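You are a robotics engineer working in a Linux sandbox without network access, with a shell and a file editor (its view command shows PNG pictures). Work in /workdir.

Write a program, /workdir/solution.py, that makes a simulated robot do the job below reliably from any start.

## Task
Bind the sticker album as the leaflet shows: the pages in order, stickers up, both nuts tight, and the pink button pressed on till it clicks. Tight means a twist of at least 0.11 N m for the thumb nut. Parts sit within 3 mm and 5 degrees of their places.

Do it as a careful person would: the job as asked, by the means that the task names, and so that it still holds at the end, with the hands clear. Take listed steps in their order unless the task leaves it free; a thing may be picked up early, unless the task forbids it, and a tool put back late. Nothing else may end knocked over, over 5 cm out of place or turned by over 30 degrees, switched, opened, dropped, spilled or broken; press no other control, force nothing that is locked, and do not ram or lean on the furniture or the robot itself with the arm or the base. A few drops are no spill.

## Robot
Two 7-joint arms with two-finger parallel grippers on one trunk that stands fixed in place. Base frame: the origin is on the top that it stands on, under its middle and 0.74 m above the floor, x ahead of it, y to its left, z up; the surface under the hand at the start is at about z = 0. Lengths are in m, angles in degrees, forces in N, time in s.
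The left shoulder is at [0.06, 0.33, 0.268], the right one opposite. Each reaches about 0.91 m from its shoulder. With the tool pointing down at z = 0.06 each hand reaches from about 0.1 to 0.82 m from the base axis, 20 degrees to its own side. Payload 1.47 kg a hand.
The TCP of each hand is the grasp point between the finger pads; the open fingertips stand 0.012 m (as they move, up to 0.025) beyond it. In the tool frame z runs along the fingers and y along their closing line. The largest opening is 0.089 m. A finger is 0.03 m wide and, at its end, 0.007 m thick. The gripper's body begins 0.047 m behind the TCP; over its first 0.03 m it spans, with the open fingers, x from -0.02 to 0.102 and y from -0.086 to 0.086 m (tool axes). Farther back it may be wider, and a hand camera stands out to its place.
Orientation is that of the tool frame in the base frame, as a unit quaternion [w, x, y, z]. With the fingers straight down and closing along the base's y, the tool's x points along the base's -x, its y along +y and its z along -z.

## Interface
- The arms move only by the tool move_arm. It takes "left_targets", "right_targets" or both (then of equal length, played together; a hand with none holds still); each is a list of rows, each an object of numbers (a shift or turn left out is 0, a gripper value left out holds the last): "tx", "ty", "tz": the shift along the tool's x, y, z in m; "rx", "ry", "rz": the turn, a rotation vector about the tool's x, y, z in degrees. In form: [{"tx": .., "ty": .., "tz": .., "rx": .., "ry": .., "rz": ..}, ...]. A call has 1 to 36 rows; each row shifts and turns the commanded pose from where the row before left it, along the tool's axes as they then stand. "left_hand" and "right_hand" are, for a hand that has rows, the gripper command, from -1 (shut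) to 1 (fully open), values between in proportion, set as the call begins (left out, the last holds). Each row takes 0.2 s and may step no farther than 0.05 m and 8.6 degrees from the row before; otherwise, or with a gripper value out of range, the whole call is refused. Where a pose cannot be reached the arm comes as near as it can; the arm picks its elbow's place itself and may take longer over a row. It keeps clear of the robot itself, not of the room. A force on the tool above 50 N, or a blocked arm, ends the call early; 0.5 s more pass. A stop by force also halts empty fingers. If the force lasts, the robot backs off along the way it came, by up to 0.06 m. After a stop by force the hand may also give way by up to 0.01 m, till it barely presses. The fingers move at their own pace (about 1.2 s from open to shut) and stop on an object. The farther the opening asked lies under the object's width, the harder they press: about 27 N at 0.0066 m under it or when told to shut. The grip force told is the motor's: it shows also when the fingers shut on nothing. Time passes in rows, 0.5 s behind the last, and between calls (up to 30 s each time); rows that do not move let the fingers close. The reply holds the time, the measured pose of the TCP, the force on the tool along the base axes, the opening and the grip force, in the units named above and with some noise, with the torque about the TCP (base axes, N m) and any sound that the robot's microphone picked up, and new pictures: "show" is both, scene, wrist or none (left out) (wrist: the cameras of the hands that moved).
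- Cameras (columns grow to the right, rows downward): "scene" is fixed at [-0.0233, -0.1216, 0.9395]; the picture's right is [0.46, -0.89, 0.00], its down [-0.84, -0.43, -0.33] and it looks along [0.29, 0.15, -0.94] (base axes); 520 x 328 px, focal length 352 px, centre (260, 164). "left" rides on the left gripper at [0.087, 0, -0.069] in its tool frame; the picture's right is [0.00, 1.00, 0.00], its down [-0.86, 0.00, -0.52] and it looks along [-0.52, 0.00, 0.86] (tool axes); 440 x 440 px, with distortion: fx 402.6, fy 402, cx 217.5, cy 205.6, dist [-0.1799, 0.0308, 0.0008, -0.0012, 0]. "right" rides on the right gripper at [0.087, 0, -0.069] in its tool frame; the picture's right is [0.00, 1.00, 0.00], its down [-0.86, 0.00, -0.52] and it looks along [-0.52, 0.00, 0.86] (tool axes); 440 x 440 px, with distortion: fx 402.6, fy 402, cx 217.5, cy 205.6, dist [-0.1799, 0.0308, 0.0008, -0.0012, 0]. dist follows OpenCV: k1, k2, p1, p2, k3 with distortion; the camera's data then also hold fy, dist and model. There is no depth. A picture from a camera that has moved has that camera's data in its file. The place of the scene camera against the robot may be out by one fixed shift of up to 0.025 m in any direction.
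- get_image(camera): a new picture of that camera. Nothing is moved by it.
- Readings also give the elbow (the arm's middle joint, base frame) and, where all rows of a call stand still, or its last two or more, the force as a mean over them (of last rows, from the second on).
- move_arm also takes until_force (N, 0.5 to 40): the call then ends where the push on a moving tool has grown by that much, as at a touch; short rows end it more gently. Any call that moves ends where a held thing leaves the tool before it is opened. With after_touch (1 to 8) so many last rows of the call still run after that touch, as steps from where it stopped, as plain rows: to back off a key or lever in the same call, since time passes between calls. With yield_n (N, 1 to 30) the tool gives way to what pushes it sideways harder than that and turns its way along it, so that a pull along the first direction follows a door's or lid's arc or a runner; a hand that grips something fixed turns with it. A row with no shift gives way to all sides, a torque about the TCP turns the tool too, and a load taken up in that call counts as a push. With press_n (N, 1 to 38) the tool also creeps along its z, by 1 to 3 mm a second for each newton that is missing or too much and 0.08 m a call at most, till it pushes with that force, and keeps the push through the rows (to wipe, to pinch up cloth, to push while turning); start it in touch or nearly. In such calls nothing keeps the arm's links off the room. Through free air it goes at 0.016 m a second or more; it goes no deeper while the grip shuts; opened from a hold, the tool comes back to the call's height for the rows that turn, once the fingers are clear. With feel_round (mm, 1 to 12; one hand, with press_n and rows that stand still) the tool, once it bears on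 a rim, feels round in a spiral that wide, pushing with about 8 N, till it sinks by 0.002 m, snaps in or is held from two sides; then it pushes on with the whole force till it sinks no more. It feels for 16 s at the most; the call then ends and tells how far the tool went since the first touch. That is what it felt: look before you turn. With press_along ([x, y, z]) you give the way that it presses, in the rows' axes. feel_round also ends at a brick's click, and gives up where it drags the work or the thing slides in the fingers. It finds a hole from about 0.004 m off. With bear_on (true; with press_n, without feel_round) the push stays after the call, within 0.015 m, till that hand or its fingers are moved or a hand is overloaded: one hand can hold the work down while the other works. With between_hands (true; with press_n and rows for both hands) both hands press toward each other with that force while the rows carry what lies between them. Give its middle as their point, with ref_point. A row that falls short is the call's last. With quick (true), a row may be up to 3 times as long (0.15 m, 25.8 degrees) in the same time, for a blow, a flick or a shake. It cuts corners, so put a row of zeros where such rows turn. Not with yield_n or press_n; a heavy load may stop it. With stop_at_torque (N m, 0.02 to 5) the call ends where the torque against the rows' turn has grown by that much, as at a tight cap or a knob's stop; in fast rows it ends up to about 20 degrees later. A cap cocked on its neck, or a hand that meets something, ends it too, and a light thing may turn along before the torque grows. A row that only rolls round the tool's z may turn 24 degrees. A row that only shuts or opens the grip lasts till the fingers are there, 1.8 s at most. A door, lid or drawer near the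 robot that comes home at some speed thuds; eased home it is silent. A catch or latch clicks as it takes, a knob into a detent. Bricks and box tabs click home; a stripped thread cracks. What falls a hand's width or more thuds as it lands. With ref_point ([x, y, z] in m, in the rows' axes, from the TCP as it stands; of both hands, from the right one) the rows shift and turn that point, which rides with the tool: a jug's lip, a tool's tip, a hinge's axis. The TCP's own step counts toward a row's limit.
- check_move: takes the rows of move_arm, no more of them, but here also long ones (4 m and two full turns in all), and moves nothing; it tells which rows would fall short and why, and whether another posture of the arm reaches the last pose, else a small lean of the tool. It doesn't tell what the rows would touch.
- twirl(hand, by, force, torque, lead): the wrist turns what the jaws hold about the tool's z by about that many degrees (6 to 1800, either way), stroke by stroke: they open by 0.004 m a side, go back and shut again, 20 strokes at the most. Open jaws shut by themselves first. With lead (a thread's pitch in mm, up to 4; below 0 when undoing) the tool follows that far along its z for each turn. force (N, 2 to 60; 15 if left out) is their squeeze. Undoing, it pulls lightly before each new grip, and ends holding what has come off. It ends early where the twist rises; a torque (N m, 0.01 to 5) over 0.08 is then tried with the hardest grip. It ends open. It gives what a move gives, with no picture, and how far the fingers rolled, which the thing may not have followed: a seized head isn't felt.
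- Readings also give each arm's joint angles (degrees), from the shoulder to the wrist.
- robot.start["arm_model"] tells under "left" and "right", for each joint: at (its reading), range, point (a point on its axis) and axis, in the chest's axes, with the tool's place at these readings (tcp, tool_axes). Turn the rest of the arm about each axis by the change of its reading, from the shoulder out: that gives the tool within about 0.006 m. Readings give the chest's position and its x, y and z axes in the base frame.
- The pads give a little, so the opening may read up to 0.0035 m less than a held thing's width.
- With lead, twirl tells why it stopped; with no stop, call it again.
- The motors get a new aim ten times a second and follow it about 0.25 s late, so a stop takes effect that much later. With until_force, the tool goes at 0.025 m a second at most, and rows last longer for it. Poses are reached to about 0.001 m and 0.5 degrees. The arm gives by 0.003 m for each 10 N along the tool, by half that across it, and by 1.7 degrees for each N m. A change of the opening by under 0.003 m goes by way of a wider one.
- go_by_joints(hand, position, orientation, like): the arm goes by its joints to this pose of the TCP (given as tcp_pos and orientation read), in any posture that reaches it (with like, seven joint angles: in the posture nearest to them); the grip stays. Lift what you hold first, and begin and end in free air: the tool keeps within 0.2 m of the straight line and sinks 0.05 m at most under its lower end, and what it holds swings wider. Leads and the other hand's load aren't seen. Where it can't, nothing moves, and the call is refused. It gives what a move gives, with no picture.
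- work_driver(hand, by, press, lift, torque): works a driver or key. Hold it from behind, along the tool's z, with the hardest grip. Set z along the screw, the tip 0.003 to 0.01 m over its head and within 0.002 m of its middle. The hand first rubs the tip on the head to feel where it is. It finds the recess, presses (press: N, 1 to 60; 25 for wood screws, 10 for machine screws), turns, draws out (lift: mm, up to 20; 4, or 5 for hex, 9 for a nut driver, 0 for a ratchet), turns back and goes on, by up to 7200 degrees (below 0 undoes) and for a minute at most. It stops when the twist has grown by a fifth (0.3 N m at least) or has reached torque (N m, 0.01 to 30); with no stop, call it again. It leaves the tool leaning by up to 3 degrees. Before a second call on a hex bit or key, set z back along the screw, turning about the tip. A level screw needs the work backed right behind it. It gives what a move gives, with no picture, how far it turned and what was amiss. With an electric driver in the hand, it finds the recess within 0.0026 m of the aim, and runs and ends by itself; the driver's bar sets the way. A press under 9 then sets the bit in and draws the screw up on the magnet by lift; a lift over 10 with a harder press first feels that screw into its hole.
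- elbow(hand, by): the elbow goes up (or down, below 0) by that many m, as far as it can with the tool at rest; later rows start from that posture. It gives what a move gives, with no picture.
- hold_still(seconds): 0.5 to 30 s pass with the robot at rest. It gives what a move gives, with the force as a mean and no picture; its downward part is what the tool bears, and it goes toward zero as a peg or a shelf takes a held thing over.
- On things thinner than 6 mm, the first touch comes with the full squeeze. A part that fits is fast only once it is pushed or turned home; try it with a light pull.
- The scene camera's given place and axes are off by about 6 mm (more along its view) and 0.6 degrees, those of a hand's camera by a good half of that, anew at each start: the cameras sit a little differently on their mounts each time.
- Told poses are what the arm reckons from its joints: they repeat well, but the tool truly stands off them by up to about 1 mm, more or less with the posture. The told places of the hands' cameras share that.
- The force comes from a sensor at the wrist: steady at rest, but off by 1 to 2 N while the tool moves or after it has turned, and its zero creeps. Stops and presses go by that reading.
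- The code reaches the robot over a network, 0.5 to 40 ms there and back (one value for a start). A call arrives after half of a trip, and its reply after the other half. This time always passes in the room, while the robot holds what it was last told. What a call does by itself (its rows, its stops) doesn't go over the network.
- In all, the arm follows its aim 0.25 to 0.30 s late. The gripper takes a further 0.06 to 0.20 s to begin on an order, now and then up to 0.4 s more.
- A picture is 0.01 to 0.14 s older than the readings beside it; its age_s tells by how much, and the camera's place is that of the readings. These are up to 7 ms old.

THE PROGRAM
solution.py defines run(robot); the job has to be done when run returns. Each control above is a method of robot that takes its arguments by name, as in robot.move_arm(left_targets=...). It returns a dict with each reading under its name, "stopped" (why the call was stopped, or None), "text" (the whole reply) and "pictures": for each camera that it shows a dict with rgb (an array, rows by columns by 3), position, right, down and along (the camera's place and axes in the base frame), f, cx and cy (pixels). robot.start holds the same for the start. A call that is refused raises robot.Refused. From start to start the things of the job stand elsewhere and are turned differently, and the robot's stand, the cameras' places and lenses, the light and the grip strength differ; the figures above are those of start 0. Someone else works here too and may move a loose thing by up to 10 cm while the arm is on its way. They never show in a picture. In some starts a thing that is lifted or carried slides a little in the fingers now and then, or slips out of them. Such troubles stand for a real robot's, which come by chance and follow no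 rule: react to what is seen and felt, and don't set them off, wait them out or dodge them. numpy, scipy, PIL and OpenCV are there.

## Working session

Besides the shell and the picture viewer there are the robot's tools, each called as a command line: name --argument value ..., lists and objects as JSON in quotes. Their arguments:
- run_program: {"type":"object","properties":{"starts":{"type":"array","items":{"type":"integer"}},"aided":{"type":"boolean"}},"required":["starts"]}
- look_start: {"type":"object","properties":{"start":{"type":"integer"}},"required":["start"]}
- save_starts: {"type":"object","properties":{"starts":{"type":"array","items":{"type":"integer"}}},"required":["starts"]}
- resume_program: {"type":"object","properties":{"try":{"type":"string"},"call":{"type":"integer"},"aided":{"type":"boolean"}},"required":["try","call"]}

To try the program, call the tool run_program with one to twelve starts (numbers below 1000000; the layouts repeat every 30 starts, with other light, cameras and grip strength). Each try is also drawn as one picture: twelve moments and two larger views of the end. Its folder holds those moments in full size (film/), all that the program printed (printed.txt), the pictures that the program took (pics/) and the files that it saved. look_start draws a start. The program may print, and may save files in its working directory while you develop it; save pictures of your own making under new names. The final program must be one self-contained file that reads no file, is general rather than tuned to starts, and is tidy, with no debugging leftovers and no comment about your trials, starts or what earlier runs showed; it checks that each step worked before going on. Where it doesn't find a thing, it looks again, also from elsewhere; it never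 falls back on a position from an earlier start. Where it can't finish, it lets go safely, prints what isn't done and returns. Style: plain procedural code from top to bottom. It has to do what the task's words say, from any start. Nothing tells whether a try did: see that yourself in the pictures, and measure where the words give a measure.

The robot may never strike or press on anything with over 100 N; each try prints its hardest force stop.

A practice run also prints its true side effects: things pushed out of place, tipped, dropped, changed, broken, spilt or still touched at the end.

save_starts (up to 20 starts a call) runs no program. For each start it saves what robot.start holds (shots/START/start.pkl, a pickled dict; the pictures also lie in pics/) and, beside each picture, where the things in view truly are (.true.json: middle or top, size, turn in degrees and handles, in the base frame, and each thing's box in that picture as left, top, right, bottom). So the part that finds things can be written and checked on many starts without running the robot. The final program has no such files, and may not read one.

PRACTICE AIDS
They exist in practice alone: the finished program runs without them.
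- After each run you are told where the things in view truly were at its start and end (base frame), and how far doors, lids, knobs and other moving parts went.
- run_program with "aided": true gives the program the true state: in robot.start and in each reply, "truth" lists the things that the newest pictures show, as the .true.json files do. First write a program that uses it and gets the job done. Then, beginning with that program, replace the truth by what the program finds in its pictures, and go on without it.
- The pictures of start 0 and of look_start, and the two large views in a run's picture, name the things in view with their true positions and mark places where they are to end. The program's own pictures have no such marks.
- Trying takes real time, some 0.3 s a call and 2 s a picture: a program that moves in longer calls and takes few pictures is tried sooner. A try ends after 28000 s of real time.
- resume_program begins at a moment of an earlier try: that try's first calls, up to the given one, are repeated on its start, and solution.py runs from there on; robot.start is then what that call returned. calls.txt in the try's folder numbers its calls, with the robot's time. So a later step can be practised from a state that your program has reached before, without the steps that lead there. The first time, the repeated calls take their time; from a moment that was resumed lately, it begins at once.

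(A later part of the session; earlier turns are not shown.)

```bash
cd /workdir && cat src/30_flat.py src/90_run.py src/95_dbg.py
```

```text
# ---------------------------------------------------------------- pages, cover and bar

def stack_height(name):
    """The height of the stack under this part, over the album's back."""
    return sum(THICK[below] for below in FLATS[:FLATS.index(name)])


def seat(hand, name):
    """Where a part belongs."""
    return S['album'][hand] @ frame([POST_X if name == 'bar' else 0, 0,
                                     stack_height(name) + THICK[name]])


def flat_grip(name, pose, station, yaw):
    """The upright tool's pose across a part's width at a station along it, the fingertips well
    below its underside."""
    edges = apply(pose, grid([-HALF_WIDTH[name], HALF_WIDTH[name]], [station]))
    tips = edges[:, 2].min() - THICK[name] - (0.003 if name == 'bar' else 0.0055)
    z = tips + tip_depth(2 * HALF_WIDTH[name])
    return tool_pose([*edges.mean(0)[:2], z], heading(pose[:3, 1]) - 90 + yaw)


def plan_flat(name, pose, station):
    """A hand and its yaw against the part, with which that can be both taken and put in."""
    for turn in (90, -90):
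        for hand in hands_for(pose[:3, 3]):
            take = flat_grip(name, pose, station, turn * SIDE[hand])
            put = flat_grip(name, seat(hand, name), station, turn * SIDE[hand])
            if (posture(hand, [at_height(take, TRAVEL_Z), at_height(take, 0.1), take]) is not None
                    and posture(hand, [put]) is not None and has_room(take, 0.07)):
                return hand, turn * SIDE[hand]
    return None, None


def measure_flat(hand, name, guess):
    """The exact pose of a part that lies under the hand, or None."""
    pic = look(hand)
    near = [pose for pose in spot_flats(pic, name)
            if np.linalg.norm(pose[:3, 3] - guess[:3, 3]) < 0.03]
    pose = (near + [guess])[0]
    if name == 'bar' and pose[:3, 0] @ guess[:3, 0] < 0:
        pose = pose @ frame([0, 0, 0], rot_z(180))
    pose, score = fit_flat(pic, name, pose, (0.005, 0.005, 0.005, 4, 4, 5), reaches=(10, 5, 3))
    if slant(pose[:3, 2]) < 4 and abs(pose[2, 3] - rest_height(name)) < 0.005:
        eye = camera(pic)[:3, 3]
        place = eye + (pose[:3, 3] - eye) * (rest_height(name) - eye[2]) / (pose[2, 3] - eye[2])
        level, fit = fit_flat(pic, name, frame(place, rot_z(heading(pose[:3, 0]))),
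                              (0.005, 0.005, 0.0001, 0.05, 0.05, 5), reaches=(5, 3))
        if fit > score - 0.15:
            pose, score = level, max(fit, score)
    return pose if score > 0.55 and shows_margin(pic, name, pose) else None


def take_flat(name, pose):
    """Looks at a part from close by and picks it up. Gives the hand and the part's pose in it."""
    width = 2 * HALF_WIDTH[name]
    if name == 'bar' and pose[0, 0] < 0:
        pose = pose @ frame([0, 0, 0], rot_z(180))
    for station in (0, -0.017, 0.017, -0.036, 0.036):
        if abs(station - TAB_Y.get(name, 1)) < 0.0255:
            continue
        hand, yaw = plan_flat(name, pose, station)
        if hand is None:
            continue
        take = flat_grip(name, pose, station, yaw)
        set_gap(hand, FULL_GAP)
        hover = at_height(flat_grip(name, pose, 0, yaw), max(0.11, take[2, 3] + 0.06))
        if not (travel(hand, hover, [take]) or travel(hand, at_height(take, 0.11), [take])):
            continue
        pose = measure_flat(hand, name, pose)
        if pose is None:
            break
        take = flat_grip(name, pose, station, yaw)
        across = width * np.hypot(*pose[:2, 0])
        top = take[2, 3] + 0.02 + width * abs(pose[2, 0]) + 0.03 * abs(pose[2, 1])
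        glide(hand, at_height(take, top), **jaws(hand, across + 0.01))
        if feel(hand, take):
            growth = tip_depth(across) - tip_depth(gap(hand))
            glide(hand, shifted(S['aim'][hand], [0, 0, growth]))
        if tool(hand)[2, 3] < take[2, 3] + 0.009:
            set_gap(hand, across - 0.012)
            if holds(hand) and across - 0.006 < gap(hand) < width + 0.003:
                held = inverse(tool(hand)) @ pose
                S['home'].setdefault(name, pose)
                rise(hand, tool(hand)[2, 3] + 0.01, 0.005)
                return hand, held
            set_gap(hand, width + 0.01)
        rise(hand, 0.1)
    return None, None


def measure_held(hand, name, held):
    """The pose of a flat part in the hand, where it may have slid, or None."""
    pic = look(hand)
    kept, kept_score = fit_flat(pic, name, tool(hand) @ held, (0.002, 0.005, 0.0005, 0.5, 2, 2),
                                reaches=(10, 5, 3))
    best, best_score = kept, kept_score + 0.08 * (kept_score > 0.7)
    for slide, sink, tip in ((0, 0, 0), (0, -0.004, 0), (0.006, 0, 0), (-0.006, 0, 0), (0, 0, 8),
                             (0, 0, -8), (0, 0.004, 0), (0.013, 0, 0), (-0.013, 0, 0),
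                             (0, 0, 17), (0, 0, -17)):
        if best_score > 0.9:
            break
        guess = tool(hand) @ held @ frame([0, slide, sink], rot([np.radians(tip), 0, 0]))
        pose, score = fit_flat(pic, name, guess, (0.002, 0.01, 0.004, 10, 4, 2))
        if score > best_score:
            best, best_score = pose, score
    return inverse(tool(hand)) @ best if best_score > 0.6 else None


def tips_height(hand, pose):
    """The height of the lowest fingertip corner with the tool at a pose."""
    reach = gap(hand) / 2 + 0.007
    corners = grid([-FINGER_HALF, FINGER_HALF], [-reach, reach]) + [0, 0, tip_depth(gap(hand))]
    return apply(pose, corners)[:, 2].min()


def thread_flat(hand, name, held):
    """Lowers the held part over the posts, till the fingertips are just above the stack."""
    target = seat(hand, name)
    tips = S['album'][hand][2, 3] + POST_HEIGHT
    over = at_height(S['album'][hand], tips + THICK[name] + 0.014)
    rise(hand, (over @ inverse(held))[2, 3])
    if holds(hand):
        carry(hand, over @ inverse(held))
    for offset in ((0, 0), (0, 0), (0, 0.0012), (0, -0.0012), (0.0012, 0), (-0.0012, 0)):
        held = measure_held(hand, name, held) if holds(hand) else None
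        if held is None:
            return False
        print('HELD', name, fmt(inverse(held)))  #DBG
        aim = shifted(target, [*offset, 0]) @ inverse(held)
        start = shifted(aim, [0, 0, tips + THICK[name] + 0.002 - target[2, 3]])
        glide(hand, shifted(start, [0, 0, 0.008]), 0.01)
        if not feel(hand, start, 5, 0.004):
            settle(hand, start)
            if not feel(hand, shifted(start, [0, 0, -0.008]), 7, 0.001):
                short = target[2, 3] - THICK[name] + 0.001 - tips_height(hand, aim)
                feel(hand, shifted(aim, [0, 0, max(short, 0)]), 7, 0.003)
                return True
        print('BLOCKED', name)  #DBG
        rise(hand, start[2, 3] + 0.012, 0.004)
        glide(hand, over @ inverse(held), 0.01)
    return False


def press_on(hand, pose, top, push):
    """Presses on a part with shut fingertips. Gives how far it stands above the given top."""
    pose = at_height(pose, top + tip_depth(0))
    above = S['middle'][2] + POST_HEIGHT + 0.016 + tip_depth(0)
    rise(hand, above, 0.01)
    glide(hand, at_height(pose, above))
    set_gap(hand, 0)
    feel(hand, shifted(pose, [0, 0, -0.005]), push, 0.001)
    proud = tool(hand)[2, 3] - pose[2, 3] + TIP_GIVE
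    print('HOME %.1f' % (proud * 1000), S['clicked'])  #DBG
    rise(hand, 0.1)
    return proud


def is_seated(hand, name):
    """Looks whether a part lies in its place. One that hangs on the posts is pressed down."""
    yaw = tool_yaw(S['aim'][hand])
    rise(hand, 0.085, 0.01)
    glide(hand, view_pose(seat(hand, name)[:3, 3], yaw, 0.11), **jaws(hand, FULL_GAP))
    pic = look(hand)
    track_posts(pic)
    target = seat(hand, name)
    for guess in [target] + spot_flats(pic, name):
        if name == 'bar' and guess[:3, 0] @ target[:3, 0] < 0:
            guess = guess @ frame([0, 0, 0], rot_z(180))
        pose, score = fit_flat(pic, name, guess, (0.003, 0.003, 0.003, 3, 3, 3), True, (6, 4, 3))
        miss = inverse(target) @ pose
        holes = grid([0 if name == 'bar' else POST_X], [-POST_Y, POST_Y])
        off = np.linalg.norm((apply(miss, holes) - holes)[:, :2], axis=1).max()
        print('SEAT', name, fmt(miss), '%.2f' % score, 'off %.1f' % (off * 1000), shows_margin(pic, name, pose))  #DBG
        if score > 0.45 and off < 0.0035 and shows_margin(pic, name, pose):
            if abs(miss[2, 3]) < 0.0022 and slant(miss[:3, 2]) < 2.5:
                return True
            between = tool_pose(apply(target, holes.mean(0)), yaw)
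            return abs(press_on(hand, between, target[2, 3], 6)) < 0.002
    return False


def put_back(hand, name, held):
    """Lays a part down where it was first found."""
    pose = S['home'][name] @ inverse(held)
    rise(hand, 0.09)
    carry(hand, at_height(pose, 0.09))
    glide(hand, shifted(pose, [0, 0, 0.015]))
    feel(hand, shifted(pose, [0, 0, -0.004]))


def bind_flat(name):
    """Puts a page, the cover or the bar on the posts."""
    for _ in range(10):
        hand = None
        for guess in sightings(lambda pic: spot_flats(pic, name)):
            hand, held = take_flat(name, guess)
            if hand:
                break
        if hand is None:
            break
        if not thread_flat(hand, name, held) and holds(hand):
            put_back(hand, name, held)
        if holds(hand):
            set_gap(hand, gap(hand) + 0.008)
        if is_seated(hand, name):
            return
        print('NOT SEATED', name)  #DBG
        S['views'] = []
    raise Trouble(f'the {name} part is not on the posts')


# ---------------------------------------------------------------- the job

def begin(robot):
    S.clear()
    S.update(robot=robot, reading=robot.start, views=[], jig={}, home={}, others=[], fixed=[],
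             stack=0.0, leaflet=LEAFLET_FOOT, clicked=False, mount={hand: np.zeros(7) for hand in SIDE},
             white={hand: np.ones(3, np.float32) for hand in SIDE})
    S['aim'] = {hand: tool(hand) for hand in SIDE}


def run(robot):
    begin(robot)
    left_to_do = list(FLATS) + ['first nut', 'second nut', 'button']
    try:
        find_album()
        for hand in SIDE:
            if not (calibrate(hand) or calibrate(hand)):
                raise Trouble("the album's back could not be measured")
        dbg_state('cal')  #DBG
        for name in FLATS:
            bind_flat(name)
            left_to_do.pop(0)
        dbg_state()  #DBG
        for y in (-POST_Y, POST_Y):
            screw_nut(y)
            left_to_do.pop(0)
            dbg_state('nut%+.0f' % (y * 1000))  #DBG
        press_button()
        print('Done: the album is bound.')
    except (Trouble, robot.Refused) as trouble:
        print(f'Not done: {", ".join(left_to_do)} ({trouble})')
    for step in (lay_down, park):
        for hand in SIDE:
            with suppress(Trouble, robot.Refused):
                step(hand)
import sys, pickle  #DBG
np.set_printoptions(precision=2, suppress=True, linewidth=200)
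import builtins, os
def print(*a, **k):
    if not DBG['save'] or str(a[0]).startswith(('Not done', 'Done', '!')): builtins.print(*a, **k)
    if DBG['save']:
        with open('log.txt', 'a') as f: builtins.print(*a, file=f)
DBG = dict(n=0, calls=0, save=True)
def fmt(T):
    return '[%.1f %.1f %.1f | %.1f %.1f %.1f]' % (*(T[:3, 3] * 1000), *np.degrees([np.arcsin(np.clip(-T[1, 2], -1, 1)), np.arcsin(np.clip(T[0, 2], -1, 1))]), heading(T[:3, 0]))
def dbg_call(hand, r, aim):
    DBG['calls'] += 1
    f = sys._getframe(2); names = []
    while f and len(names) < 4:
        if f.f_code.co_name not in ('follow', 'glide'): names.append(f.f_code.co_name)
        f = f.f_back
    T = tool(hand)
    extra = [l for l in r['text'].split('\n') if not any(l.startswith(k) for k in ('clock', 'left_', 'right_', 'chest', 'stops so', 'hardest', 'left joints allow', 'right joints allow', 'pictures'))]
    print('  .%d %.0fs %s %s [%.1f %.1f %.1f] y%.0f s%.0f' % (DBG['calls'], r['clock'], hand[0], '<'.join(names[:2]), *(T[:3, 3] * 1000), tool_yaw(T), slant(-T[:3, 2])), 'e', None if aim is None else ((T[:3, 3] - aim[:3, 3]) * 1000).round(1), 'F', r[hand + '_wrist_force'], 'g%.1f/%.0f' % (gap(hand) * 1000, r[hand + '_gripper_force']), 'el%.2f' % r[hand + '_elbow'][1], 'J4,7=%.0f,%.0f' % (r[hand + '_joint angles'][3], r[hand + '_joint angles'][6]), 'J5,6=%.0f,%.0f' % tuple(r[hand + '_joint angles'][4:6]), ' ; '.join(extra)[:400])
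def dbg_pic(pic):
    if 'n' in pic: return
    DBG['n'] += 1; pic['n'] = DBG['n']
    if DBG['save']:
        print('  PIC', pic['n'])
        pickle.dump({k: v for k, v in pic.items() if k not in ('smooth', 'hsv')} | dict(S={k: S.get(k) for k in ('mount', 'album', 'middle', 'white')}), open('p%03d.pkl' % pic['n'], 'wb'))
def dbg_draw(pic, tag, model, found):
    im = cv2.resize(pic['rgb'], None, fx=2, fy=2, interpolation=cv2.INTER_CUBIC)
    for pts, col in ((found, (255, 0, 255)), (model, (0, 255, 0))):
        for p in pts: cv2.circle(im, tuple(np.round((p * 2 + 0.5) * 8).astype(int).tolist()), 8, col, -1, cv2.LINE_AA, 3)
    cv2.putText(im, tag, (5, 870), 0, 0.7, (255, 255, 0), 2)
    DBG['last'] = im
    if DBG['save']: cv2.imwrite('f%03d.jpg' % pic['n'], im[..., ::-1])
def dbg_fit(pic, name, pose, edges, score):
    print('  FIT', pic['n'], name, fmt(pose), '%.2f' % score, edges[3])
    dbg_draw(pic, '%s %.2f' % (name, score), project(pic, apply(pose, edges[0])), edges[1])
def dbg_state(tag=''):
    print('STATE', tag, 'at call', DBG['calls'])
    pickle.dump({k: v for k, v in S.items() if k not in ('robot', 'views', 'reading')} | dict(clock=S['reading']['clock']), open('state%s.pkl' % tag, 'wb'))
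```

```bash
cd /workdir && cat src/40_small.py src/50_round.py src/60_fasten.py
```

```text
# ---------------------------------------------------------------- seeing nuts and button

def round_patches(pic, name, z):
    """The patches that could be a nut or the button at about this height, with their places."""
    found = []
    for contour in patches(pic, name):
        (u, v), radius = cv2.minEnclosingCircle(contour)
        place = on_plane(pic, [[u, v]], z)[0]
        size = 2 * radius * apply(inverse(camera(pic)), place)[2] / pic['f']
        fill = cv2.contourArea(cv2.convexHull(contour)) / (np.pi * radius ** 2)
        if 0.015 < size < 0.034 and fill > 0.5:
            found.append((place, contour))
    return found


def spot_rounds(pic, name):
    """Rough places of the loose things in a picture that look like a nut or the button."""
    found, eye = [], camera(pic)[:3, 3]
    for place, _ in round_patches(pic, name, BOARD_Z + HEIGHT[name] / 2):
        if not floor_at(place):
            place = eye + (place - eye) * (eye[2] - HEIGHT[name] / 2) / (eye[2] - place[2])
        fixed = any(np.linalg.norm(np.cross(unit(place - eye), done - eye)) < 0.009
                    for done in S['fixed'])
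        if on_table(place, 0.015) and not fixed:
            found.append(place)
    return found


def round_frame(middle, axis):
    """A round part's frame: in its middle, z pointing from its bore to its cap."""
    turn = np.cross([0, 0, 1], unit(axis))
    return frame(middle, rot(unit(turn + [1e-9, 0, 0]) * np.radians(slant(unit(axis)))))


def ring(radius, z, count=24):
    angles = np.linspace(0, 2 * np.pi, count, endpoint=False)
    return np.c_[radius * np.cos(angles), radius * np.sin(angles), np.full(count, z)]


def extents(ways, basis):
    """How far a bundle of rays reaches to each side of the basis's last axis."""
    local = ways @ basis
    return (local[:, :2] / local[:, 2:] @ ring(1, 0)[:, :2].T).max(0)


def bore_evidence(pic, name, pose):
    """Above zero where the end that is in view looks as it should: dark in the middle for the
    bore's end, plain for the cap."""
    facing = pose[:3, 2] @ unit(camera(pic)[:3, 3] - pose[:3, 3])
    z = np.sign(facing) * HEIGHT[name] / 2
    middle, around = (sample(pic['hsv'], project(pic, apply(pose, ring(radius, z))))[:, 0, 2]
                      for radius in (0.0012, 0.0055))
    darkness = np.clip(0.72 - np.median(middle) / np.percentile(around, 25), -0.25, 0.25) * 4
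    return -darkness * np.sign(facing) * np.clip(2.5 * abs(facing) - 0.4, 0, 1)


def fit_round(pics, name, place):
    """The pose of a nut or the button from its silhouettes in pictures from several sides, or
    None."""
    views = []
    for pic in pics:
        near = [(np.linalg.norm(at - place), contour)
                for at, contour in round_patches(pic, name, place[2])]
        distance, contour = min(near, key=lambda item: item[0], default=(1, None))
        if distance < 0.025:
            ways = rays(pic, contour)
            basis = round_frame(place, ways.mean(0))[:3, :3]
            views.append((pic, camera(pic)[:3, 3], basis, extents(ways, basis)))
    if len(views) < 2:
        return None
    body = np.vstack([ring(radius, z - HEIGHT[name] / 2) for radius, z in PROFILE[name]])

    def pose_at(start, x):
        return nudge(start, np.r_[x[:5], 0])

    def misses(x, start):
        points = apply(pose_at(start, x), body)
        return np.concatenate([(extents(points - eye, basis) - seen) * np.linalg.norm(place - eye)
                               for _, eye, basis, seen in views]) + x[5]

    def penalised(x, start):
        return np.r_[softened(misses(x, start) / 0.00025), x[5] / 0.0001]

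    across = np.vstack([basis[:, :2].T for _, _, basis, _ in views])
    offsets = np.concatenate([eye @ basis[:, :2] for _, eye, basis, _ in views])
    middle = np.linalg.lstsq(across, offsets, rcond=None)[0]
    found = []
    for axis in np.vstack([[[0, 0, 1], [0, 0, -1]], ring(1, 0.6, 5), -ring(1, 0.6, 5)]):
        start = round_frame(middle, axis)
        best = least_squares(penalised, np.zeros(6), x_scale=[0.001] * 3 + [0.2, 0.2, 0.0003],
                             args=(start,), max_nfev=15)
        pose = pose_at(start, best.x)
        evidence = sum(bore_evidence(pic, name, pose) for pic, *_ in views)
        found.append((best.cost - 4 * evidence, np.median(np.abs(misses(best.x, start))), pose))
    cost, error, pose = min(found, key=lambda item: item[0])
    print('ROUND', name, [p['n'] for p, *_ in views], (pose[:3, 3] * 1000).round(1), 'tilt %.0f to %.0f' % (slant(pose[:3, 2]), heading(pose[:3, 2])), 'err %.2f cost %.1f' % (error * 1000, cost), 'next', min([(round(c, 1), round(slant(p[:3, 2]))) for c, e, p in found if p[:3, 2] @ pose[:3, 2] < 0.9], default=None), [round(float(bore_evidence(p, name, pose)), 1) for p, *_ in views])  #DBG
    return pose if error < 0.0006 and np.linalg.norm(pose[:3, 3] - place) < 0.04 else None


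def close_views(hand, place):
    """Tool poses from which a place is seen from close by, round about."""
    toward = heading(shoulder(hand) - place[:2])
    for turn in (0, 45, -45, 90, -90, 135, -135):
        for back, up in ((0, 0.065), (0.05, 0.065), (0.1, 0.09)):
            pose = tool_pose(place + [0, 0, up], toward + turn) @ frame([back, 0, 0])
            if clearance(pose, FULL_GAP, 0.01) > 0.008 and reaches(hand, pose):
                yield pose
                break


def measure_round(name, place):
    """Looks at a round part from three sides. Gives the hand and the part's pose, or Nones."""
    for hand in hands_for(place):
        pics = []
        for pose in close_views(hand, place):
            set_gap(hand, FULL_GAP)
            if travel(hand, pose):
                pics.append(look(hand))
                if not any(np.linalg.norm(at - place) < 0.03
                           for at, _ in round_patches(pics[0], name, place[2])):
                    return None, None
            if len(pics) >= 3:
                part = fit_round(pics, name, place)
                if part is not None or len(pics) > 3:
                    break
        else:
            part = fit_round(pics, name, place)
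        if part is not None:
            S['others'] = [at for pic in pics for kind in HEIGHT for at in spot_rounds(pic, kind)
                           if np.linalg.norm(at[:2] - part[:2, 3]) > 0.015]
            return hand, part
    return None, None


# ---------------------------------------------------------------- handling nuts and button

def body_low(name, pose):
    """The height of a round part's lowest point."""
    rims = [ring(radius, z - HEIGHT[name] / 2) for radius, z in PROFILE[name]]
    return apply(pose, np.vstack(rims))[:, 2].min()


def round_grips(name, part, margin):
    """The ways to grip a round part without meeting anything, as a cost, the tool's yaw and lean,
    the tool's pose and the part's width between the fingers."""
    axis, middle = part[:3, 2], part[:3, 3]
    for yaw in wrap(heading(axis) + np.arange(0, 360, 15)):
        skew = abs(axis @ rot_z(yaw)[:, 1])
        if 0.27 < skew < 0.96:
            continue
        width = DIAMETER[name] if skew < 0.5 else HEIGHT[name]
        tip = tip_depth(width)
        for lean in (0, 15, -15, 25, -25, -40):
            for offset in (0, -0.004, 0.004, -0.009, 0.009):
                take = tool_pose(middle, yaw, lean) @ frame([-offset, 0, 0.008 - tip])
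                take = shifted(take, [0, 0, max(0, 0.001 - clearance(take, width + 0.009, margin))])
                x, _, z = apply(inverse(take), middle + np.outer([-0.004, 0, 0.004], axis)).T
                cover = np.clip(np.minimum(tip - z, FINGER_HALF - np.abs(x)), -0.002, 0.005).mean()
                if cover > 0.0015:
                    crowded = clearance(take, width + 0.009, margin + 0.004) < 0
                    cost = (abs(lean) / 100 + 250 * (0.005 - cover) + 2 * min(skew, 1.1 - skew)
                            + 10 * abs(offset) + 0.3 * crowded)
                    yield cost, yaw, lean, take, width


def righting_cost(name, held, lean):
    """How much is left to do once a held part is let go on the board with the tool at this lean.
    Tilted by less than half a right angle it settles upright."""
    pose = tool_pose([0, 0, 0], 0, lean)
    tips = apply(pose, grid([-FINGER_HALF, FINGER_HALF], [0]) + [0, 0, tip_depth(0.02)])[:, 2].min()
    fall = max(0, body_low(name, pose @ held) - tips)
    left = np.interp(slant((pose @ held)[:3, 2]), (0, 30, 45, 60, 75, 100, 118, 130, 180),
                     (0, 0.5, 2, 4.5, 4, 4, 6, 8, 8))
    return left + abs(lean) / 200 + 150 * fall + 5 * (fall > 0.006)


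def free_place(hand, lean, near):
    """A tool pose of this lean over a free part of the board, or None."""
    spots = grid(np.linspace(-0.1, 0.1, 5), [-0.145, 0.145]) + [*S['middle'][:2], BOARD_Z]
    for spot in sorted(spots, key=lambda spot: np.linalg.norm(spot - near)):
        if any(np.linalg.norm(spot - other) < 0.055 for other in S['others']):
            continue
        for turn in (0, 30, -30, 60, -60, 90, -90):
            pose = tool_pose(spot, heading(shoulder(hand) - spot[:2]) + turn, lean)
            pose = pose @ frame([0, 0, -tip_depth(0.02)])
            pose = shifted(pose, [0, 0, FINGER_HALF * abs(pose[2, 0])])
            if (clearance(pose, 0.04, 0.01) > -0.003
                    and posture(hand, [at_height(pose, 0.08), pose]) is not None):
                return pose
    return None


def round_plans(seer, name, part, pin, margin):
    """Yields ways to move a round part, the best first: hand, grip, width, and where it is to be
    laid down; None there means that it can go straight on its pin."""
    options = []
    for cost, yaw, lean, take, width in round_grips(name, part, margin):
        held = inverse(take) @ part
        direct = slant(part[:3, 2]) < 1 and lean == 0 and abs(held[0, 3]) < 0.001
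        for hand in SIDE:
            base = cost + 0.5 * (hand != seer) + abs(wrist_roll(hand, take)) / 500
            if direct:
                options.append((base - 5, hand, yaw, lean, None, take, width))
            options += [(base + righting_cost(name, held, put), hand, yaw, lean, put, take, width)
                        for put in (25, 15, 0, -15, -25, -40, -52, -65)]
    tried, places = set(), {}
    for cost, hand, yaw, lean, put, take, width in sorted(options, key=lambda option: option[0]):
        if (hand, put) not in places:
            places[hand, put] = (pin_pose(hand, name, pin) if put is None
                                 else free_place(hand, put, part[:3, 3]))
        if places[hand, put] is None or (hand, yaw, lean) in tried:
            continue
        tried.add((hand, yaw, lean))
        if reaches(hand, take):
            print('PLAN', name, '%.2f' % cost, hand, 'yaw %.0f lean' % yaw, lean, 'put', put, 'held', (apply(inverse(take), part[:3, 3]) * 1000).round(1), 'left %.0f' % slant((places[hand, put] @ inverse(take) @ part)[:3, 2]))  #DBG
            yield hand, take, width, None if put is None else places[hand, put]


def pin_pose(hand, name, pin):
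    """The upright tool's pose with the TCP on the tip of a post or the stud."""
    yaw = 90 * SIDE[hand] if name == 'nut' else 180
    pose = S['album'][hand] @ tool_pose(pin, yaw)
    return pose if reaches(hand, pose) else None


def grip_round(hand, part, take, width):
    """Picks a round part up from the hovering pose. Gives its pose in the hand, or None."""
    settle(hand, shifted(take, [0, 0, 0.018]))
    if feel(hand, take, 3, 0.002):
        glide(hand, shifted(S['aim'][hand], [0, 0, 0.0007]))
    if tool(hand)[2, 3] < take[2, 3] + 0.004:
        set_gap(hand, width - 0.01)
        if holds(hand) and abs(gap(hand) - width + 0.001) < 0.0035:
            held = inverse(tool(hand)) @ part
            axis = held[:3, 2] * ([1, 0, 1] if abs(held[1, 2]) < 0.5 else [0, 1, 0])
            rise(hand, tool(hand)[2, 3] + 0.012, 0.004)
            return round_frame(held[:3, 3] * [1, 0, 1], axis)
        set_gap(hand, width + 0.009)
    rise(hand, 0.09)
    return None


def carry_low(hand, pose):
    """Takes a round part to a pose, no higher than the things on the way ask for."""
    start = S['aim'][hand]
    way = (pose[:3, 3] - start[:3, 3]) * [1, 1, 0]
    out = shifted(start, way * min(0.4, 0.05 / max(np.linalg.norm(way), 0.01)))
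    poses = [start] + line(hand, start, out, 0.02) + line(hand, out, pose, 0.02)
    needs = [p[2, 3] + np.clip(0.012 - clearance(p, 0.02, 0.012), 0, 0.06) for p in poses]
    heights = [max(need - 0.01 * max(0, abs(i - j) - 1) for j, need in enumerate(needs))
               for i in range(len(poses))]
    rise(hand, heights[0], 0.01)
    if holds(hand):
        follow(hand, [at_height(p, z) for p, z in zip(poses[1:], heights[1:])])
    end = at_height(pose, heights[-1])
    return holds(hand) and (is_at(hand, end) or travel(hand, end)) and holds(hand)


def lay_down(hand):
    """Lowers what the hand holds till it touches, and lets go."""
    if holds(hand):
        now = S['aim'][hand]
        feel(hand, shifted(now, [0, 0, -0.005 - max(0, tips_height(hand, now))]), 3, 0.002)
        set_gap(hand, gap(hand) + 0.012)
    rise(hand, tool(hand)[2, 3] + 0.03, 0.006)


def fetch_round(name, pin):
    """Brings a nut or the button upright over its pin. One that is tipped over, or lies where no
    upright grip fits, is first laid on a free part of the board. After a grip that failed, the
    fingers keep another margin from what is around. Gives the hand and the part's pose in it."""
    last, margins = [], [0.001, 0.004, 0.002, 0.006]
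    for _ in range(12):
        seer = None
        for place in chain(last, sightings(lambda pic: spot_rounds(pic, name))):
            seer, part = measure_round(name, place)
            if seer:
                break
        if seer is None:
            break
        if min(slant(part[:3, 2]), slant(-part[:3, 2])) < 14:
            part = round_frame(part[:3, 3], part[:3, 2] * [0, 0, 1])
        S['leaflet'] = max(S['leaflet'], part[0, 3] - S['middle'][0] + 0.008)
        last = [part[:3, 3]]
        held = None
        for hand, take, width, put in round_plans(seer, name, part, pin, margins[0]):
            shift = S['jig'][hand][:3, 3] - S['jig'][seer][:3, 3]
            set_gap(hand, width + 0.009)
            if travel(hand, shifted(take, shift + [0, 0, 0.045]), [take]):
                held = grip_round(hand, shifted(part, shift), shifted(take, shift), width)
                break
        if held is None:
            margins = np.roll(margins, -1)
            continue
        if put is None:
            if carry_low(hand, shifted(pin_pose(hand, name, pin), [0, 0, 0.04])):
                return hand, held
        elif carry_low(hand, put):
            last = [apply(put, held[:3, 3]) * [1, 1, 0] + [0, 0, BOARD_Z + 0.007]]
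        lay_down(hand)
        S['views'] = []
    raise Trouble(f'a {name} could not be picked up')


# ---------------------------------------------------------------- fastening nuts and button

def tap(hand, pose):
    """Lowers the held part to a pose and beyond. Gives how far it sank past it, or None."""
    settle(hand, shifted(pose, [0, 0, 0.008]))
    if holds(hand) and feel(hand, shifted(pose, [0, 0, -0.008]), 6, 0.001) and holds(hand):
        return pose[2, 3] - S['aim'][hand][2, 3]
    return None


def set_on_pin(hand, name, pin, held):
    """Feels for a pin with the held part's bore, in widening rings, till it sinks in. A tap on the
    bar first tells how far the part stands out of the fingers. Gives the upright tool's pose over
    the pin, or None."""
    bore = apply(held, [0, 0, -HEIGHT[name] / 2])
    over = pin_pose(hand, name, pin) @ frame(-bore)
    on_bar = shifted(over, seat(hand, 'bar')[:3, 3] - apply(S['album'][hand], pin))
    level = S['aim'][hand][2, 3]
    glide(hand, at_height(on_bar, level))
    sunk = tap(hand, on_bar)
    print('REF', name, sunk and round(sunk * 1000, 1))  #DBG
    rise(hand, level, 0.008)
    if sunk is None:
        return None
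    over = shifted(over, [0, 0, -sunk])
    glide(hand, at_height(over, level))
    for spot in np.vstack([[0, 0, 0], ring(0.0016, 0, 6), ring(0.003, 0, 12)]):
        sunk = tap(hand, shifted(over, spot))
        print('TAP', name, spot * 1000, sunk and round(sunk * 1000, 1), force(hand))  #DBG
        if sunk is None:
            break
        if sunk > 0.0029:
            return tool(hand) @ frame(bore * [1, 1, 0])
        over = shifted(over, [0, 0, max(-sunk, 0)])
        rise(hand, over[2, 3] + 0.008, 0.004)
    return None


def put_on_pin(name, pin):
    """Fetches a nut or the button and leaves it on its pin. Gives the hand, still around it, and
    the tool's pose over the pin."""
    for _ in range(5):
        hand, held = fetch_round(name, pin)
        pose = set_on_pin(hand, name, pin, held)
        if pose is not None:
            set_gap(hand, DIAMETER[name] + 0.009)
            return hand, tool_pose(pose[:3, 3], tool_yaw(pose))
        put = free_place(hand, 0, S['middle'])
        if holds(hand) and put is not None:
            carry_low(hand, put)
        lay_down(hand)
        S['views'] = []
    raise Trouble(f'a {name} would not take on its pin')


def turn_tight(hand, pose):
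    """Turns a nut down its post. Tells whether the twist rose to the torque."""
    for _ in range(6):
        settle(hand, pose)
        reply = note(hand, S['robot'].twirl(hand=hand, by=720, torque=NUT_TORQUE, lead=NUT_PITCH))
        if 'rose to the torque' in (reply['stopped'] or ''):
            return True
    return False


def screw_nut(y):
    """Puts a thumb nut on a post and turns it down till it is tight on the bar."""
    for _ in range(3):
        hand, pose = put_on_pin('nut', [POST_X, y, POST_HEIGHT])
        bar = seat(hand, 'bar')[2, 3]
        tight = turn_tight(hand, at_height(pose, bar + 0.0035 + tip_depth(DIAMETER['nut'])))
        proud = press_on(hand, pose, bar + HEIGHT['nut'], 3)
        if proud > -0.002:
            break
        S['views'] = []
    if not tight or abs(proud) > 0.002:
        raise Trouble('a nut is not tight on the bar')
    S['fixed'].append(np.r_[pose[:2, 3], bar + HEIGHT['nut'] / 2])


def press_button():
    """Presses the button on the cover's stud till it has clicked."""
    for _ in range(3):
        hand, pose = put_on_pin('button', [STUD_X, STUD_Y, stack_height('bar') + STUD_HEIGHT])
        top = seat(hand, 'cover')[2, 3] + HEIGHT['button']
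        for push in (6, 12, 20):
            if abs(press_on(hand, pose, top, push)) < 0.002 and S['clicked']:
                return
        if S['clicked']:
            break
        S['views'] = []
    raise Trouble('the button has not clicked on')
```

```bash
cd /workdir && cat build.sh dev/res.py dev/x3.py dev/ed.py dev/off.py dev/t3.py dev/t7.py dev/lg.sh; python3 dev/lay.py; ls; ls tries 2>/dev/null | tail -30
```

```text
#!/bin/bash
cd /workdir
if [ "$1" = final ]; then cat src/[0-8]*.py src/90_run.py | grep -v '#DBG' > solution.py; else cat src/*.py $1 > solution.py; fi
python3 -c "import ast;ast.parse(open('solution.py').read())" && wc -l solution.py
def resume(robot):
    import glob
    begin(robot)
    for f in sorted(glob.glob('/workdir/runs/*/state*.pkl'), reverse=True):
        old = pickle.load(open(f, 'rb'))
        if abs(old.get('clock', -9) - robot.start['clock']) < 0.11:
            old.pop('aim'); S.update(old); print('RESUME', f); return
    raise RuntimeError('no state')
def truth(tag=''):
    for t in S['reading'].get('truth', []):
        if any(k in t['name'] for k in ('nut', 'button', 'bar')): print('TRUE', tag, t)
def run(robot):
    resume(robot)
    try:
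        for y in (-POST_Y, POST_Y)[len(S['fixed']):]:
            screw_nut(y)
            dbg_state('nut%+.0f' % (y * 1000))
        press_button()
        print('Done: the album is bound.')
    except Trouble as trouble:
        print('Not done:', trouble)
    for hand in SIDE:
        park(hand)
import sys,re
def sub(f,a,b,n=1):
    p='/workdir/src/'+f; s=open(p).read()
    assert s.count(a)>=1,('missing',a[:60]); assert n==0 or s.count(a)==n,('count',s.count(a),a[:60])
    open(p,'w').write(s.replace(a,b))
def setfn(f,name,text):
    p='/workdir/src/'+f; s=open(p).read()
    m=re.search(r'^def %s\(.*?(?=^\S|\Z)'%name,s,re.S|re.M); assert m,name
    tail=re.search(r'\n*$',m.group(0)).group(0)
    open(p,'w').write(s[:m.start()]+(text.strip('\n')+tail if text.strip() else '')+s[m.end():])
import sys,pickle,types,json,glob; sys.path.insert(0,'/workdir')
import numpy as np, cv2
from PIL import Image
src=''.join(open(f).read() for f in sorted(glob.glob('/workdir/src/*.py')))
exec(src); DBG['save']=False
def fake(s):
    d=pickle.load(open(f'/workdir/shots/{s%30}/start.pkl','rb')); begin(types.SimpleNamespace(start=d)); return d
def getpic(run,n):
    p=pickle.load(open(glob.glob(f'/workdir/runs/{run}*/p{n:03d}.pkl')[0],'rb'))
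    S.update({k:v for k,v in p.pop('S').items() if v is not None})
    return prepare(p,p['hand'],p['tool'],p['gap'])
exec(open('/workdir/dev/off.py').read())
import time
for s in map(int,sys.argv[1:]) if sys.argv[1:] else range(30):
    fake(s); T={}
    for c in ['scene','left','right']:
        for x in json.load(open(f'shots/{s}/pics/000_{c}.true.json'))['things']: T[(x['name'],tuple(x['centre']))]=x
    t=list(T.values()); b=np.array([x for x in t if 'board' in x['name']][0]['centre'])
    S['middle']=np.r_[b[:2],0.0127]; S['album']=dict.fromkeys(SIDE,frame(S['middle']))
    S['home']={i:frame(S['middle']+[x,y,0]) for i,(x,y) in enumerate([(x,y) for x in (-.097,.003,.103) for y in (-.225,.225)]+[(.11,0),(-.115,0)])}
    R=[x for x in t if 'nut' in x['name'] or 'button' in x['name']]
    for x in R:
        name='nut' if 'nut' in x['name'] else 'button'; p=np.array(x['centre']); 
        if not x['tilt']: p[2]=floor_at(p)+HEIGHT[name]/2
        S['others']=[np.array(y['centre']) for y in R if y is not x]
        h={6:0,9:0,14:135,20:180,23:16,25:4,27:0}.get(s,0)
        part=round_frame(p,rot_z(h)@[np.sin(np.radians(x['tilt'])),0,np.cos(np.radians(x['tilt']))])
        S['leaflet']=max(0.18,p[0]-b[0]+0.008); t0=time.time()
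        nv={hd:len(list(close_views(hd,p))) for hd in hands_for(p)}
        pin=[POST_X,POST_Y,POST_HEIGHT] if name=='nut' else [STUD_X,STUD_Y,0.023]
        import io,contextlib; o=io.StringIO()
        with contextlib.redirect_stdout(o): r=next(round_plans(hands_for(p)[0],name,part,pin,0.001),None)
        if r is None or r[3] is not None or max(nv.values())<3: print(s,(p*1000).round(),x['tilt'],list(nv.values()),o.getvalue().strip(),'%.1fs'%(time.time()-t0))
exec(open('/workdir/dev/off.py').read())
fake(0); S['leaflet']=0.18
for bx in (0.322,0.372):
  for by in (-0.089,-0.039,0.011,0.061,0.111):
    S['middle']=np.r_[bx,by,0.0127]; S['album']=dict.fromkeys(SIDE,frame(S['middle'])); out=[]
    for name,(x,y) in zip(FLATS,((0,-225),(99,225),(-100,-225),(-101,225),(100,-225),(-1,225),(110,0),(-115,0))):
        pose=frame([bx+x/1000+0.003*(name in PAGES),by+y/1000,rest_height(name)]); r='--'
        for station in (0,-0.017,0.017,-0.036,0.036):
            if abs(station-TAB_Y.get(name,1))<0.0255: continue
            h,yaw=plan_flat(name,pose,station)
            if h: r='%s%+d@%d'%(h[0],yaw,station*1000); break
        out.append(name[:2]+':'+r)
    print(bx,by,' '.join(out))
#!/bin/bash
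# short log
grep -v "^  PIC\|^  FIT\|^HELD\|^SEAT.*True\|^touch\|^CAL" /workdir/runs/$1*/log.txt | awk '!/^  \./ || /heard|left the tool|out of reach|above 50|blocked|rolled|would|short/' | sed 's/stopped in row \([0-9]*\) ([a-z]* hand): the force on the tool changed.*/TOUCH/; s/np.float64//g' | cut -c1-${2:-210}
0 [0.322 0.061] page(0,-225,18) page(99,225,18) page(-100,-225,18) page(-101,225,18) page(100,-225,18) page(-1,225,18) cover(110,0,21) bar(-115,0,20) nut(60,117,16) nut(74,320,7) button(6,95,15) back(0,0,27) leaflet(286,-29,133,y-88) L [0.3521, 0.1715, 0.3331] R [0.361, -0.1521, 0.3324]
1 [0.372 0.011] page(0,-225,18) page(99,225,18) page(-100,-225,18) page(-101,225,18) page(100,-225,18) page(-1,225,18) cover(110,0,21) bar(-115,0,20) nut(39,102,16) button(-234,-43,6) back(0,0,27) leaflet(284,11,133,y-92) L [0.3885, 0.0459, 0.3211] R [0.3995, -0.2333, 0.3165]
2 [ 0.372 -0.089] page(0,-225,18) page(99,225,18) page(-100,-225,18) page(-101,225,18) page(100,-225,18) page(-1,225,18) cover(110,0,21) bar(-115,0,20) nut(-176,321,7) nut(146,-133,16) leaflet(285,-55,133,y-92) back(0,0,27) L [0.4996, 0.0017, 0.2851] R [0.3802, -0.4834, 0.3528]
3 [0.322 0.011] nut(135,-93,16) nut(5,-110,16) button(-204,-37,6) leaflet(297,18,133,y-92) L [0.3883, 0.049, 0.3134] R [0.3652, -0.2839, 0.3155]
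4 [0.372 0.061] nut(-45,-96,16) nut(-148,30,16) button(-5,-124,15) L [0.4505, 0.105, 0.2464] R [0.3956, -0.2406, 0.3434]
5 [0.372 0.111] nut(-143,-129,16) button(-174,-249,6) leaflet(286,13,133,y-93) L [0.374, 0.1144, 0.3095] R [0.409, -0.2165, 0.3211]
6 [0.322 0.061] nut(-174,166,7) nut(85,-100,16) button(168,-97,10,t40) leaflet(300,-10,133,y-92) twine(340,-510,35,y90) L [0.3769, 0.1056, 0.3011] R [0.4167, -0.2022, 0.2902]
7 [0.372 0.111] nut(150,-97,16) nut(58,337,7) button(-255,-106,6) leaflet(294,-35,133,y-88) twine(340,-511,35,y90) L [0.4393, 0.143, 0.2509] R [0.4139, -0.207, 0.2638]
8 [0.372 0.111] nut(193,163,7,t180) nut(56,98,16) button(-24,-115,15) leaflet(303,19,133,y-89) twine(340,-510,35,y90) L [0.4188, 0.1961, 0.2955] R [0.4305, -0.1704, 0.2801]
9 [0.372 0.111] nut(-197,83,7) nut(-75,38,16) button(196,-4,9,t90) leaflet(306,-19,133,y-89) twine(340,-510,35,y90) L [0.3923, 0.2458, 0.3532] R [0.441, -0.1403, 0.2495]
10 [0.322 0.011] nut(50,-87,16) nut(-178,-150,7) button(40,107,15) leaflet(292,5,133,y-86) L [0.3878, 0.0539, 0.3417] R [0.3894, -0.2505, 0.3318]
11 [0.372 0.061] nut(-144,98,16) nut(-2,-138,16) button(-71,-71,15) leaflet(290,-28,133,y-94) L [0.3714, 0.1239, 0.3381] R [0.3546, -0.1668, 0.3435]
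12 [0.372 0.061] nut(-236,-117,7) nut(131,88,16) button(126,124,15) leaflet(293,11,133,y-91) L [0.4307, 0.1706, 0.2913] R [0.4209, -0.1929, 0.2712]
13 [0.322 0.061] nut(30,-133,16) nut(-2,133,16) button(124,132,15) leaflet(298,21,133,y-89) twine(340,-511,35,y90) L [0.3806, 0.0899, 0.318] R [0.4181, -0.1973, 0.265]
14 [0.372 0.111] nut(127,-99,16) nut(-161,301,9,t63) button(49,97,15) leaflet(297,-11,133,y-88) twine(340,-510,35,y90) L [0.399, 0.2342, 0.3408] R [0.4275, -0.1777, 0.2654]
15 [0.322 0.061] nut(-232,162,7) nut(-149,141,16) button(36,-374,6) leaflet(287,7,133,y-89) L [0.3879, 0.0546, 0.281] R [0.3689, -0.2796, 0.351]
16 [0.372 0.111] nut(102,-111,16) nut(145,96,16) button(59,-30,15) leaflet(289,-58,133,y-88) twine(340,-510,35,y90) L [0.3669, 0.1367, 0.3298] R [0.4388, -0.1476, 0.2867]
17 [0.322 0.011] nut(-245,107,7) nut(157,266,16) button(-213,-55,6) L [0.3899, 0.0371, 0.3355] R [0.3741, -0.2716, 0.3459]
18 [0.322 0.111] nut(47,-98,16) button(57,6,15) leaflet(299,-101,133,y-91) twine(340,-510,35,y90) L [0.407, 0.2206, 0.2857] R [0.4176, -0.1992, 0.2658]
19 [0.322 0.061] nut(-204,37,7) button(-6,-91,15) leaflet(287,-30,133,y-94) L [0.4467, 0.1208, 0.2692] R [0.3388, -0.1968, 0.3495]
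20 [0.372 0.111] nut(-153,81,16) nut(-211,-22,7) button(-168,-10,10,t42) twine(340,-511,35,y90) L [0.3564, 0.1617, 0.3298] R [0.4467, -0.1206, 0.2554]
21 [0.372 0.061] nut(-105,-124,16) nut(-52,52,16) button(-46,108,15) leaflet(297,56,133,y-89) twine(340,-510,35,y90) L [0.4536, 0.0951, 0.2637] R [0.4249, -0.2688, 0.2715]
22 [0.372 0.011] nut(-223,-150,7) nut(6,-98,16) button(120,-126,15) leaflet(290,63,133,y-87) twine(340,-510,35,y90) L [0.4626, -0.0047, 0.3054] R [0.4178, -0.3324, 0.2575]
23 [0.372 0.061] nut(-29,-125,16) nut(-144,329,7) button(-192,-226,9,t90) leaflet(282,46,133,y-88) L [0.3898, 0.0326, 0.3024] R [0.3918, -0.246, 0.2884]
24 [0.372 0.111] nut(85,-105,16) nut(48,137,16) button(-2,-357,6) leaflet(302,16,133,y-89) twine(340,-511,35,y90) L [0.3746, 0.1135, 0.3024] R [0.4052, -0.2246, 0.3035]
25 [0.372 0.061] nut(181,105,10,t151) nut(-87,133,16) button(-174,99,6) L [0.4412, 0.1394, 0.2725] R [0.4274, -0.1776, 0.284]
26 [0.372 0.111] nut(128,-121,16) nut(-71,29,16) button(-70,-54,15) leaflet(291,84,133,y-89) twine(340,-510,35,y90) L [0.4443, 0.1291, 0.2919] R [0.4313, -0.1681, 0.273]
27 [ 0.322 -0.039] nut(45,-94,16) nut(107,-134,16) button(168,-270,10,t43) leaflet(278,15,133,y-89) twine(340,-511,35,y90) L [0.4616, -0.0319, 0.2912] R [0.4427, -0.4632, 0.2968]
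28 [0.322 0.061] nut(13,-85,16) nut(-141,-114,16) button(24,139,15) leaflet(288,-9,133,y-92) twine(340,-511,35,y90) L [0.3583, 0.1583, 0.3361] R [0.4107, -0.2133, 0.2688]
29 [0.372 0.011] nut(-185,122,7,t180) nut(-140,-108,16) button(63,-347,6) leaflet(297,12,133,y-91) L [0.5604, 0.0242, 0.2591] R [0.3739, -0.272, 0.3095]
build.sh
dev
out
pics
runs
shots
solution.py
src
start0
```

```bash
cd /workdir && ls runs | tr '\n' ' '; echo; ls runs/021_start23 | head -30; dev/lg.sh 021_start23 200 | head -40; grep -l "left the tool" runs/*/log.txt
```

```text
002_start1 004_start0 005_start0 006_start0 007_start0 008_start0 009_start0 010_start14 010_start6 010_start8 010_start9 011_start14 011_start20 011_start23 011_start25 011_start6 011_start9 012_start14 012_start23 012_start25 012_start6 012_start9 013_start14 014_start14 015_start14 016_start14 017_start14 018_start14 019_start14 020_start15 020_start17 020_start20 020_start23 020_start25 020_start27 020_start29 020_start6 020_start8 020_start9 021_start15 021_start17 021_start22 021_start23 021_start25 021_start27 021_start5 021_start6 
calls.txt
f002.jpg
f003.jpg
f004.jpg
f005.jpg
f006.jpg
f007.jpg
f008.jpg
f009.jpg
f010.jpg
f011.jpg
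f017.jpg
f018.jpg
f020.jpg
f021.jpg
f024.jpg
f027.jpg
f031.jpg
film
film.png
log.txt
p001.pkl
p002.pkl
p003.pkl
p004.pkl
p005.pkl
p006.pkl
p007.pkl
p008.pkl
p009.pkl
STATE cal at call 33
  .59 109s r carry<thread_flat [371.5 30.2 78.1] y-90 s0 e None F [-1.1, 1.4, -0.2] g39.9/0 el-0.26 J4,7=126,-36 stopped in row 9 (right hand): the held thing left the tool; the commanded pose is now 
POSTS 3.2 3.2  0.00
SEAT red [2.0 1.3 -1.0 | 1.1 -2.5 -1.0] 0.17 off 2.8 False
NOT SEATED red
Not done: red, orange, yellow, green, blue, purple, cover, bar, first nut, second nut, button (the red part is not on the posts)
runs/010_start14/log.txt
runs/010_start9/log.txt
runs/011_start20/log.txt
runs/012_start14/log.txt
runs/012_start9/log.txt
runs/020_start20/log.txt
runs/020_start23/log.txt
runs/021_start23/log.txt
```

```bash
cd /workdir && grep -h "left the tool" runs/0[12]*/log.txt | cut -c1-260; for r in runs/0[12]*; do n=$(grep -c "left the tool" $r/log.txt 2>/dev/null); [ "$n" != "0" ] && echo $r $n; done
```

```text
  .67 105s l carry<thread_flat [399.0 168.6 73.0] y90 s0 e None F [0.1, 0.2, 0.0] g42.4/0 el0.31 J4,7=148,-65 stopped in row 9 (left hand): the held thing left the tool; the commanded pose is now the measured one
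  .88 135s r carry<thread_flat [335.9 7.4 72.5] y-90 s0 e None F [-0.2, -0.2, 0.3] g43.2/0 el-0.28 J4,7=135,-30 stopped in row 8 (right hand): the held thing left the tool; the commanded pose is now the measured one
  .139 198s l rise<thread_flat [274.7 353.4 60.8] y90 s0 e None F [0.0, 0.1, 0.0] g39.6/0 el0.26 J4,7=178,-111 stopped in row 2 (left hand): the held thing left the tool; the commanded pose is now the measured one
  .223 314s l look<measure_held [371.6 110.7 77.7] y90 s0 e None F [0.0, -0.1, -0.2] g39.6/0 el0.30 J4,7=147,-56 stopped in row 1 (left hand): the held thing left the tool; the commanded pose is now the measured one
  .174 250s r carry<thread_flat [436.3 -30.6 75.6] y-90 s0 e None F [-1.5, 2.4, 0.3] g39.7/0 el-0.27 J4,7=125,-48 stopped in row 6 (right hand): the held thing left the tool; the commanded pose is now the measured one
  .101 160s l feel<thread_flat [372.9 109.6 42.2] y90 s0 e None F [-0.2, 0.2, 0.9] g39.7/0 el0.29 J4,7=147,-52 stopped in row 8 (left hand): the held thing left the tool; the commanded pose is now the measured one
  .425 895s l carry_low<fetch_round [273.0 -17.3 47.4] y122 s1 e None F [0.1, 0.2, -0.5] g8.5/0 el0.23 J4,7=142,-10 stopped in row 16 (left hand): the held thing left the tool; the commanded pose is now the measured one
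  .147 216s l carry<thread_flat [338.1 157.0 77.4] y90 s0 e None F [-0.3, 0.7, -0.5] g39.6/0 el0.28 J4,7=156,-74 stopped in row 8 (left hand): the held thing left the tool; the commanded pose is now the measured one
  .208 296s r rise<bind_flat [374.1 60.8 76.8] y-90 s0 e None F [0.9, 0.0, -0.3] g39.6/0 el-0.24 J4,7=121,-32 stopped in row 1 (right hand): the held thing left the tool; the commanded pose is now the measured one
  .291 392s l feel<thread_flat [375.1 60.9 59.8] y90 s13 e None F [0.0, 0.1, -0.5] g39.9/0 el0.28 J4,7=131,-59 stopped in row 8 (left hand): the held thing left the tool; the commanded pose is now the measured one
  .59 109s r carry<thread_flat [371.5 30.2 78.1] y-90 s0 e None F [-1.1, 1.4, -0.2] g39.9/0 el-0.26 J4,7=126,-36 stopped in row 9 (right hand): the held thing left the tool; the commanded pose is now the measured one
runs/010_start14 1
runs/010_start9 1
runs/011_start20 2
runs/012_start14 1
runs/012_start9 1
runs/020_start20 1
runs/020_start23 3
runs/021_start23 1
```

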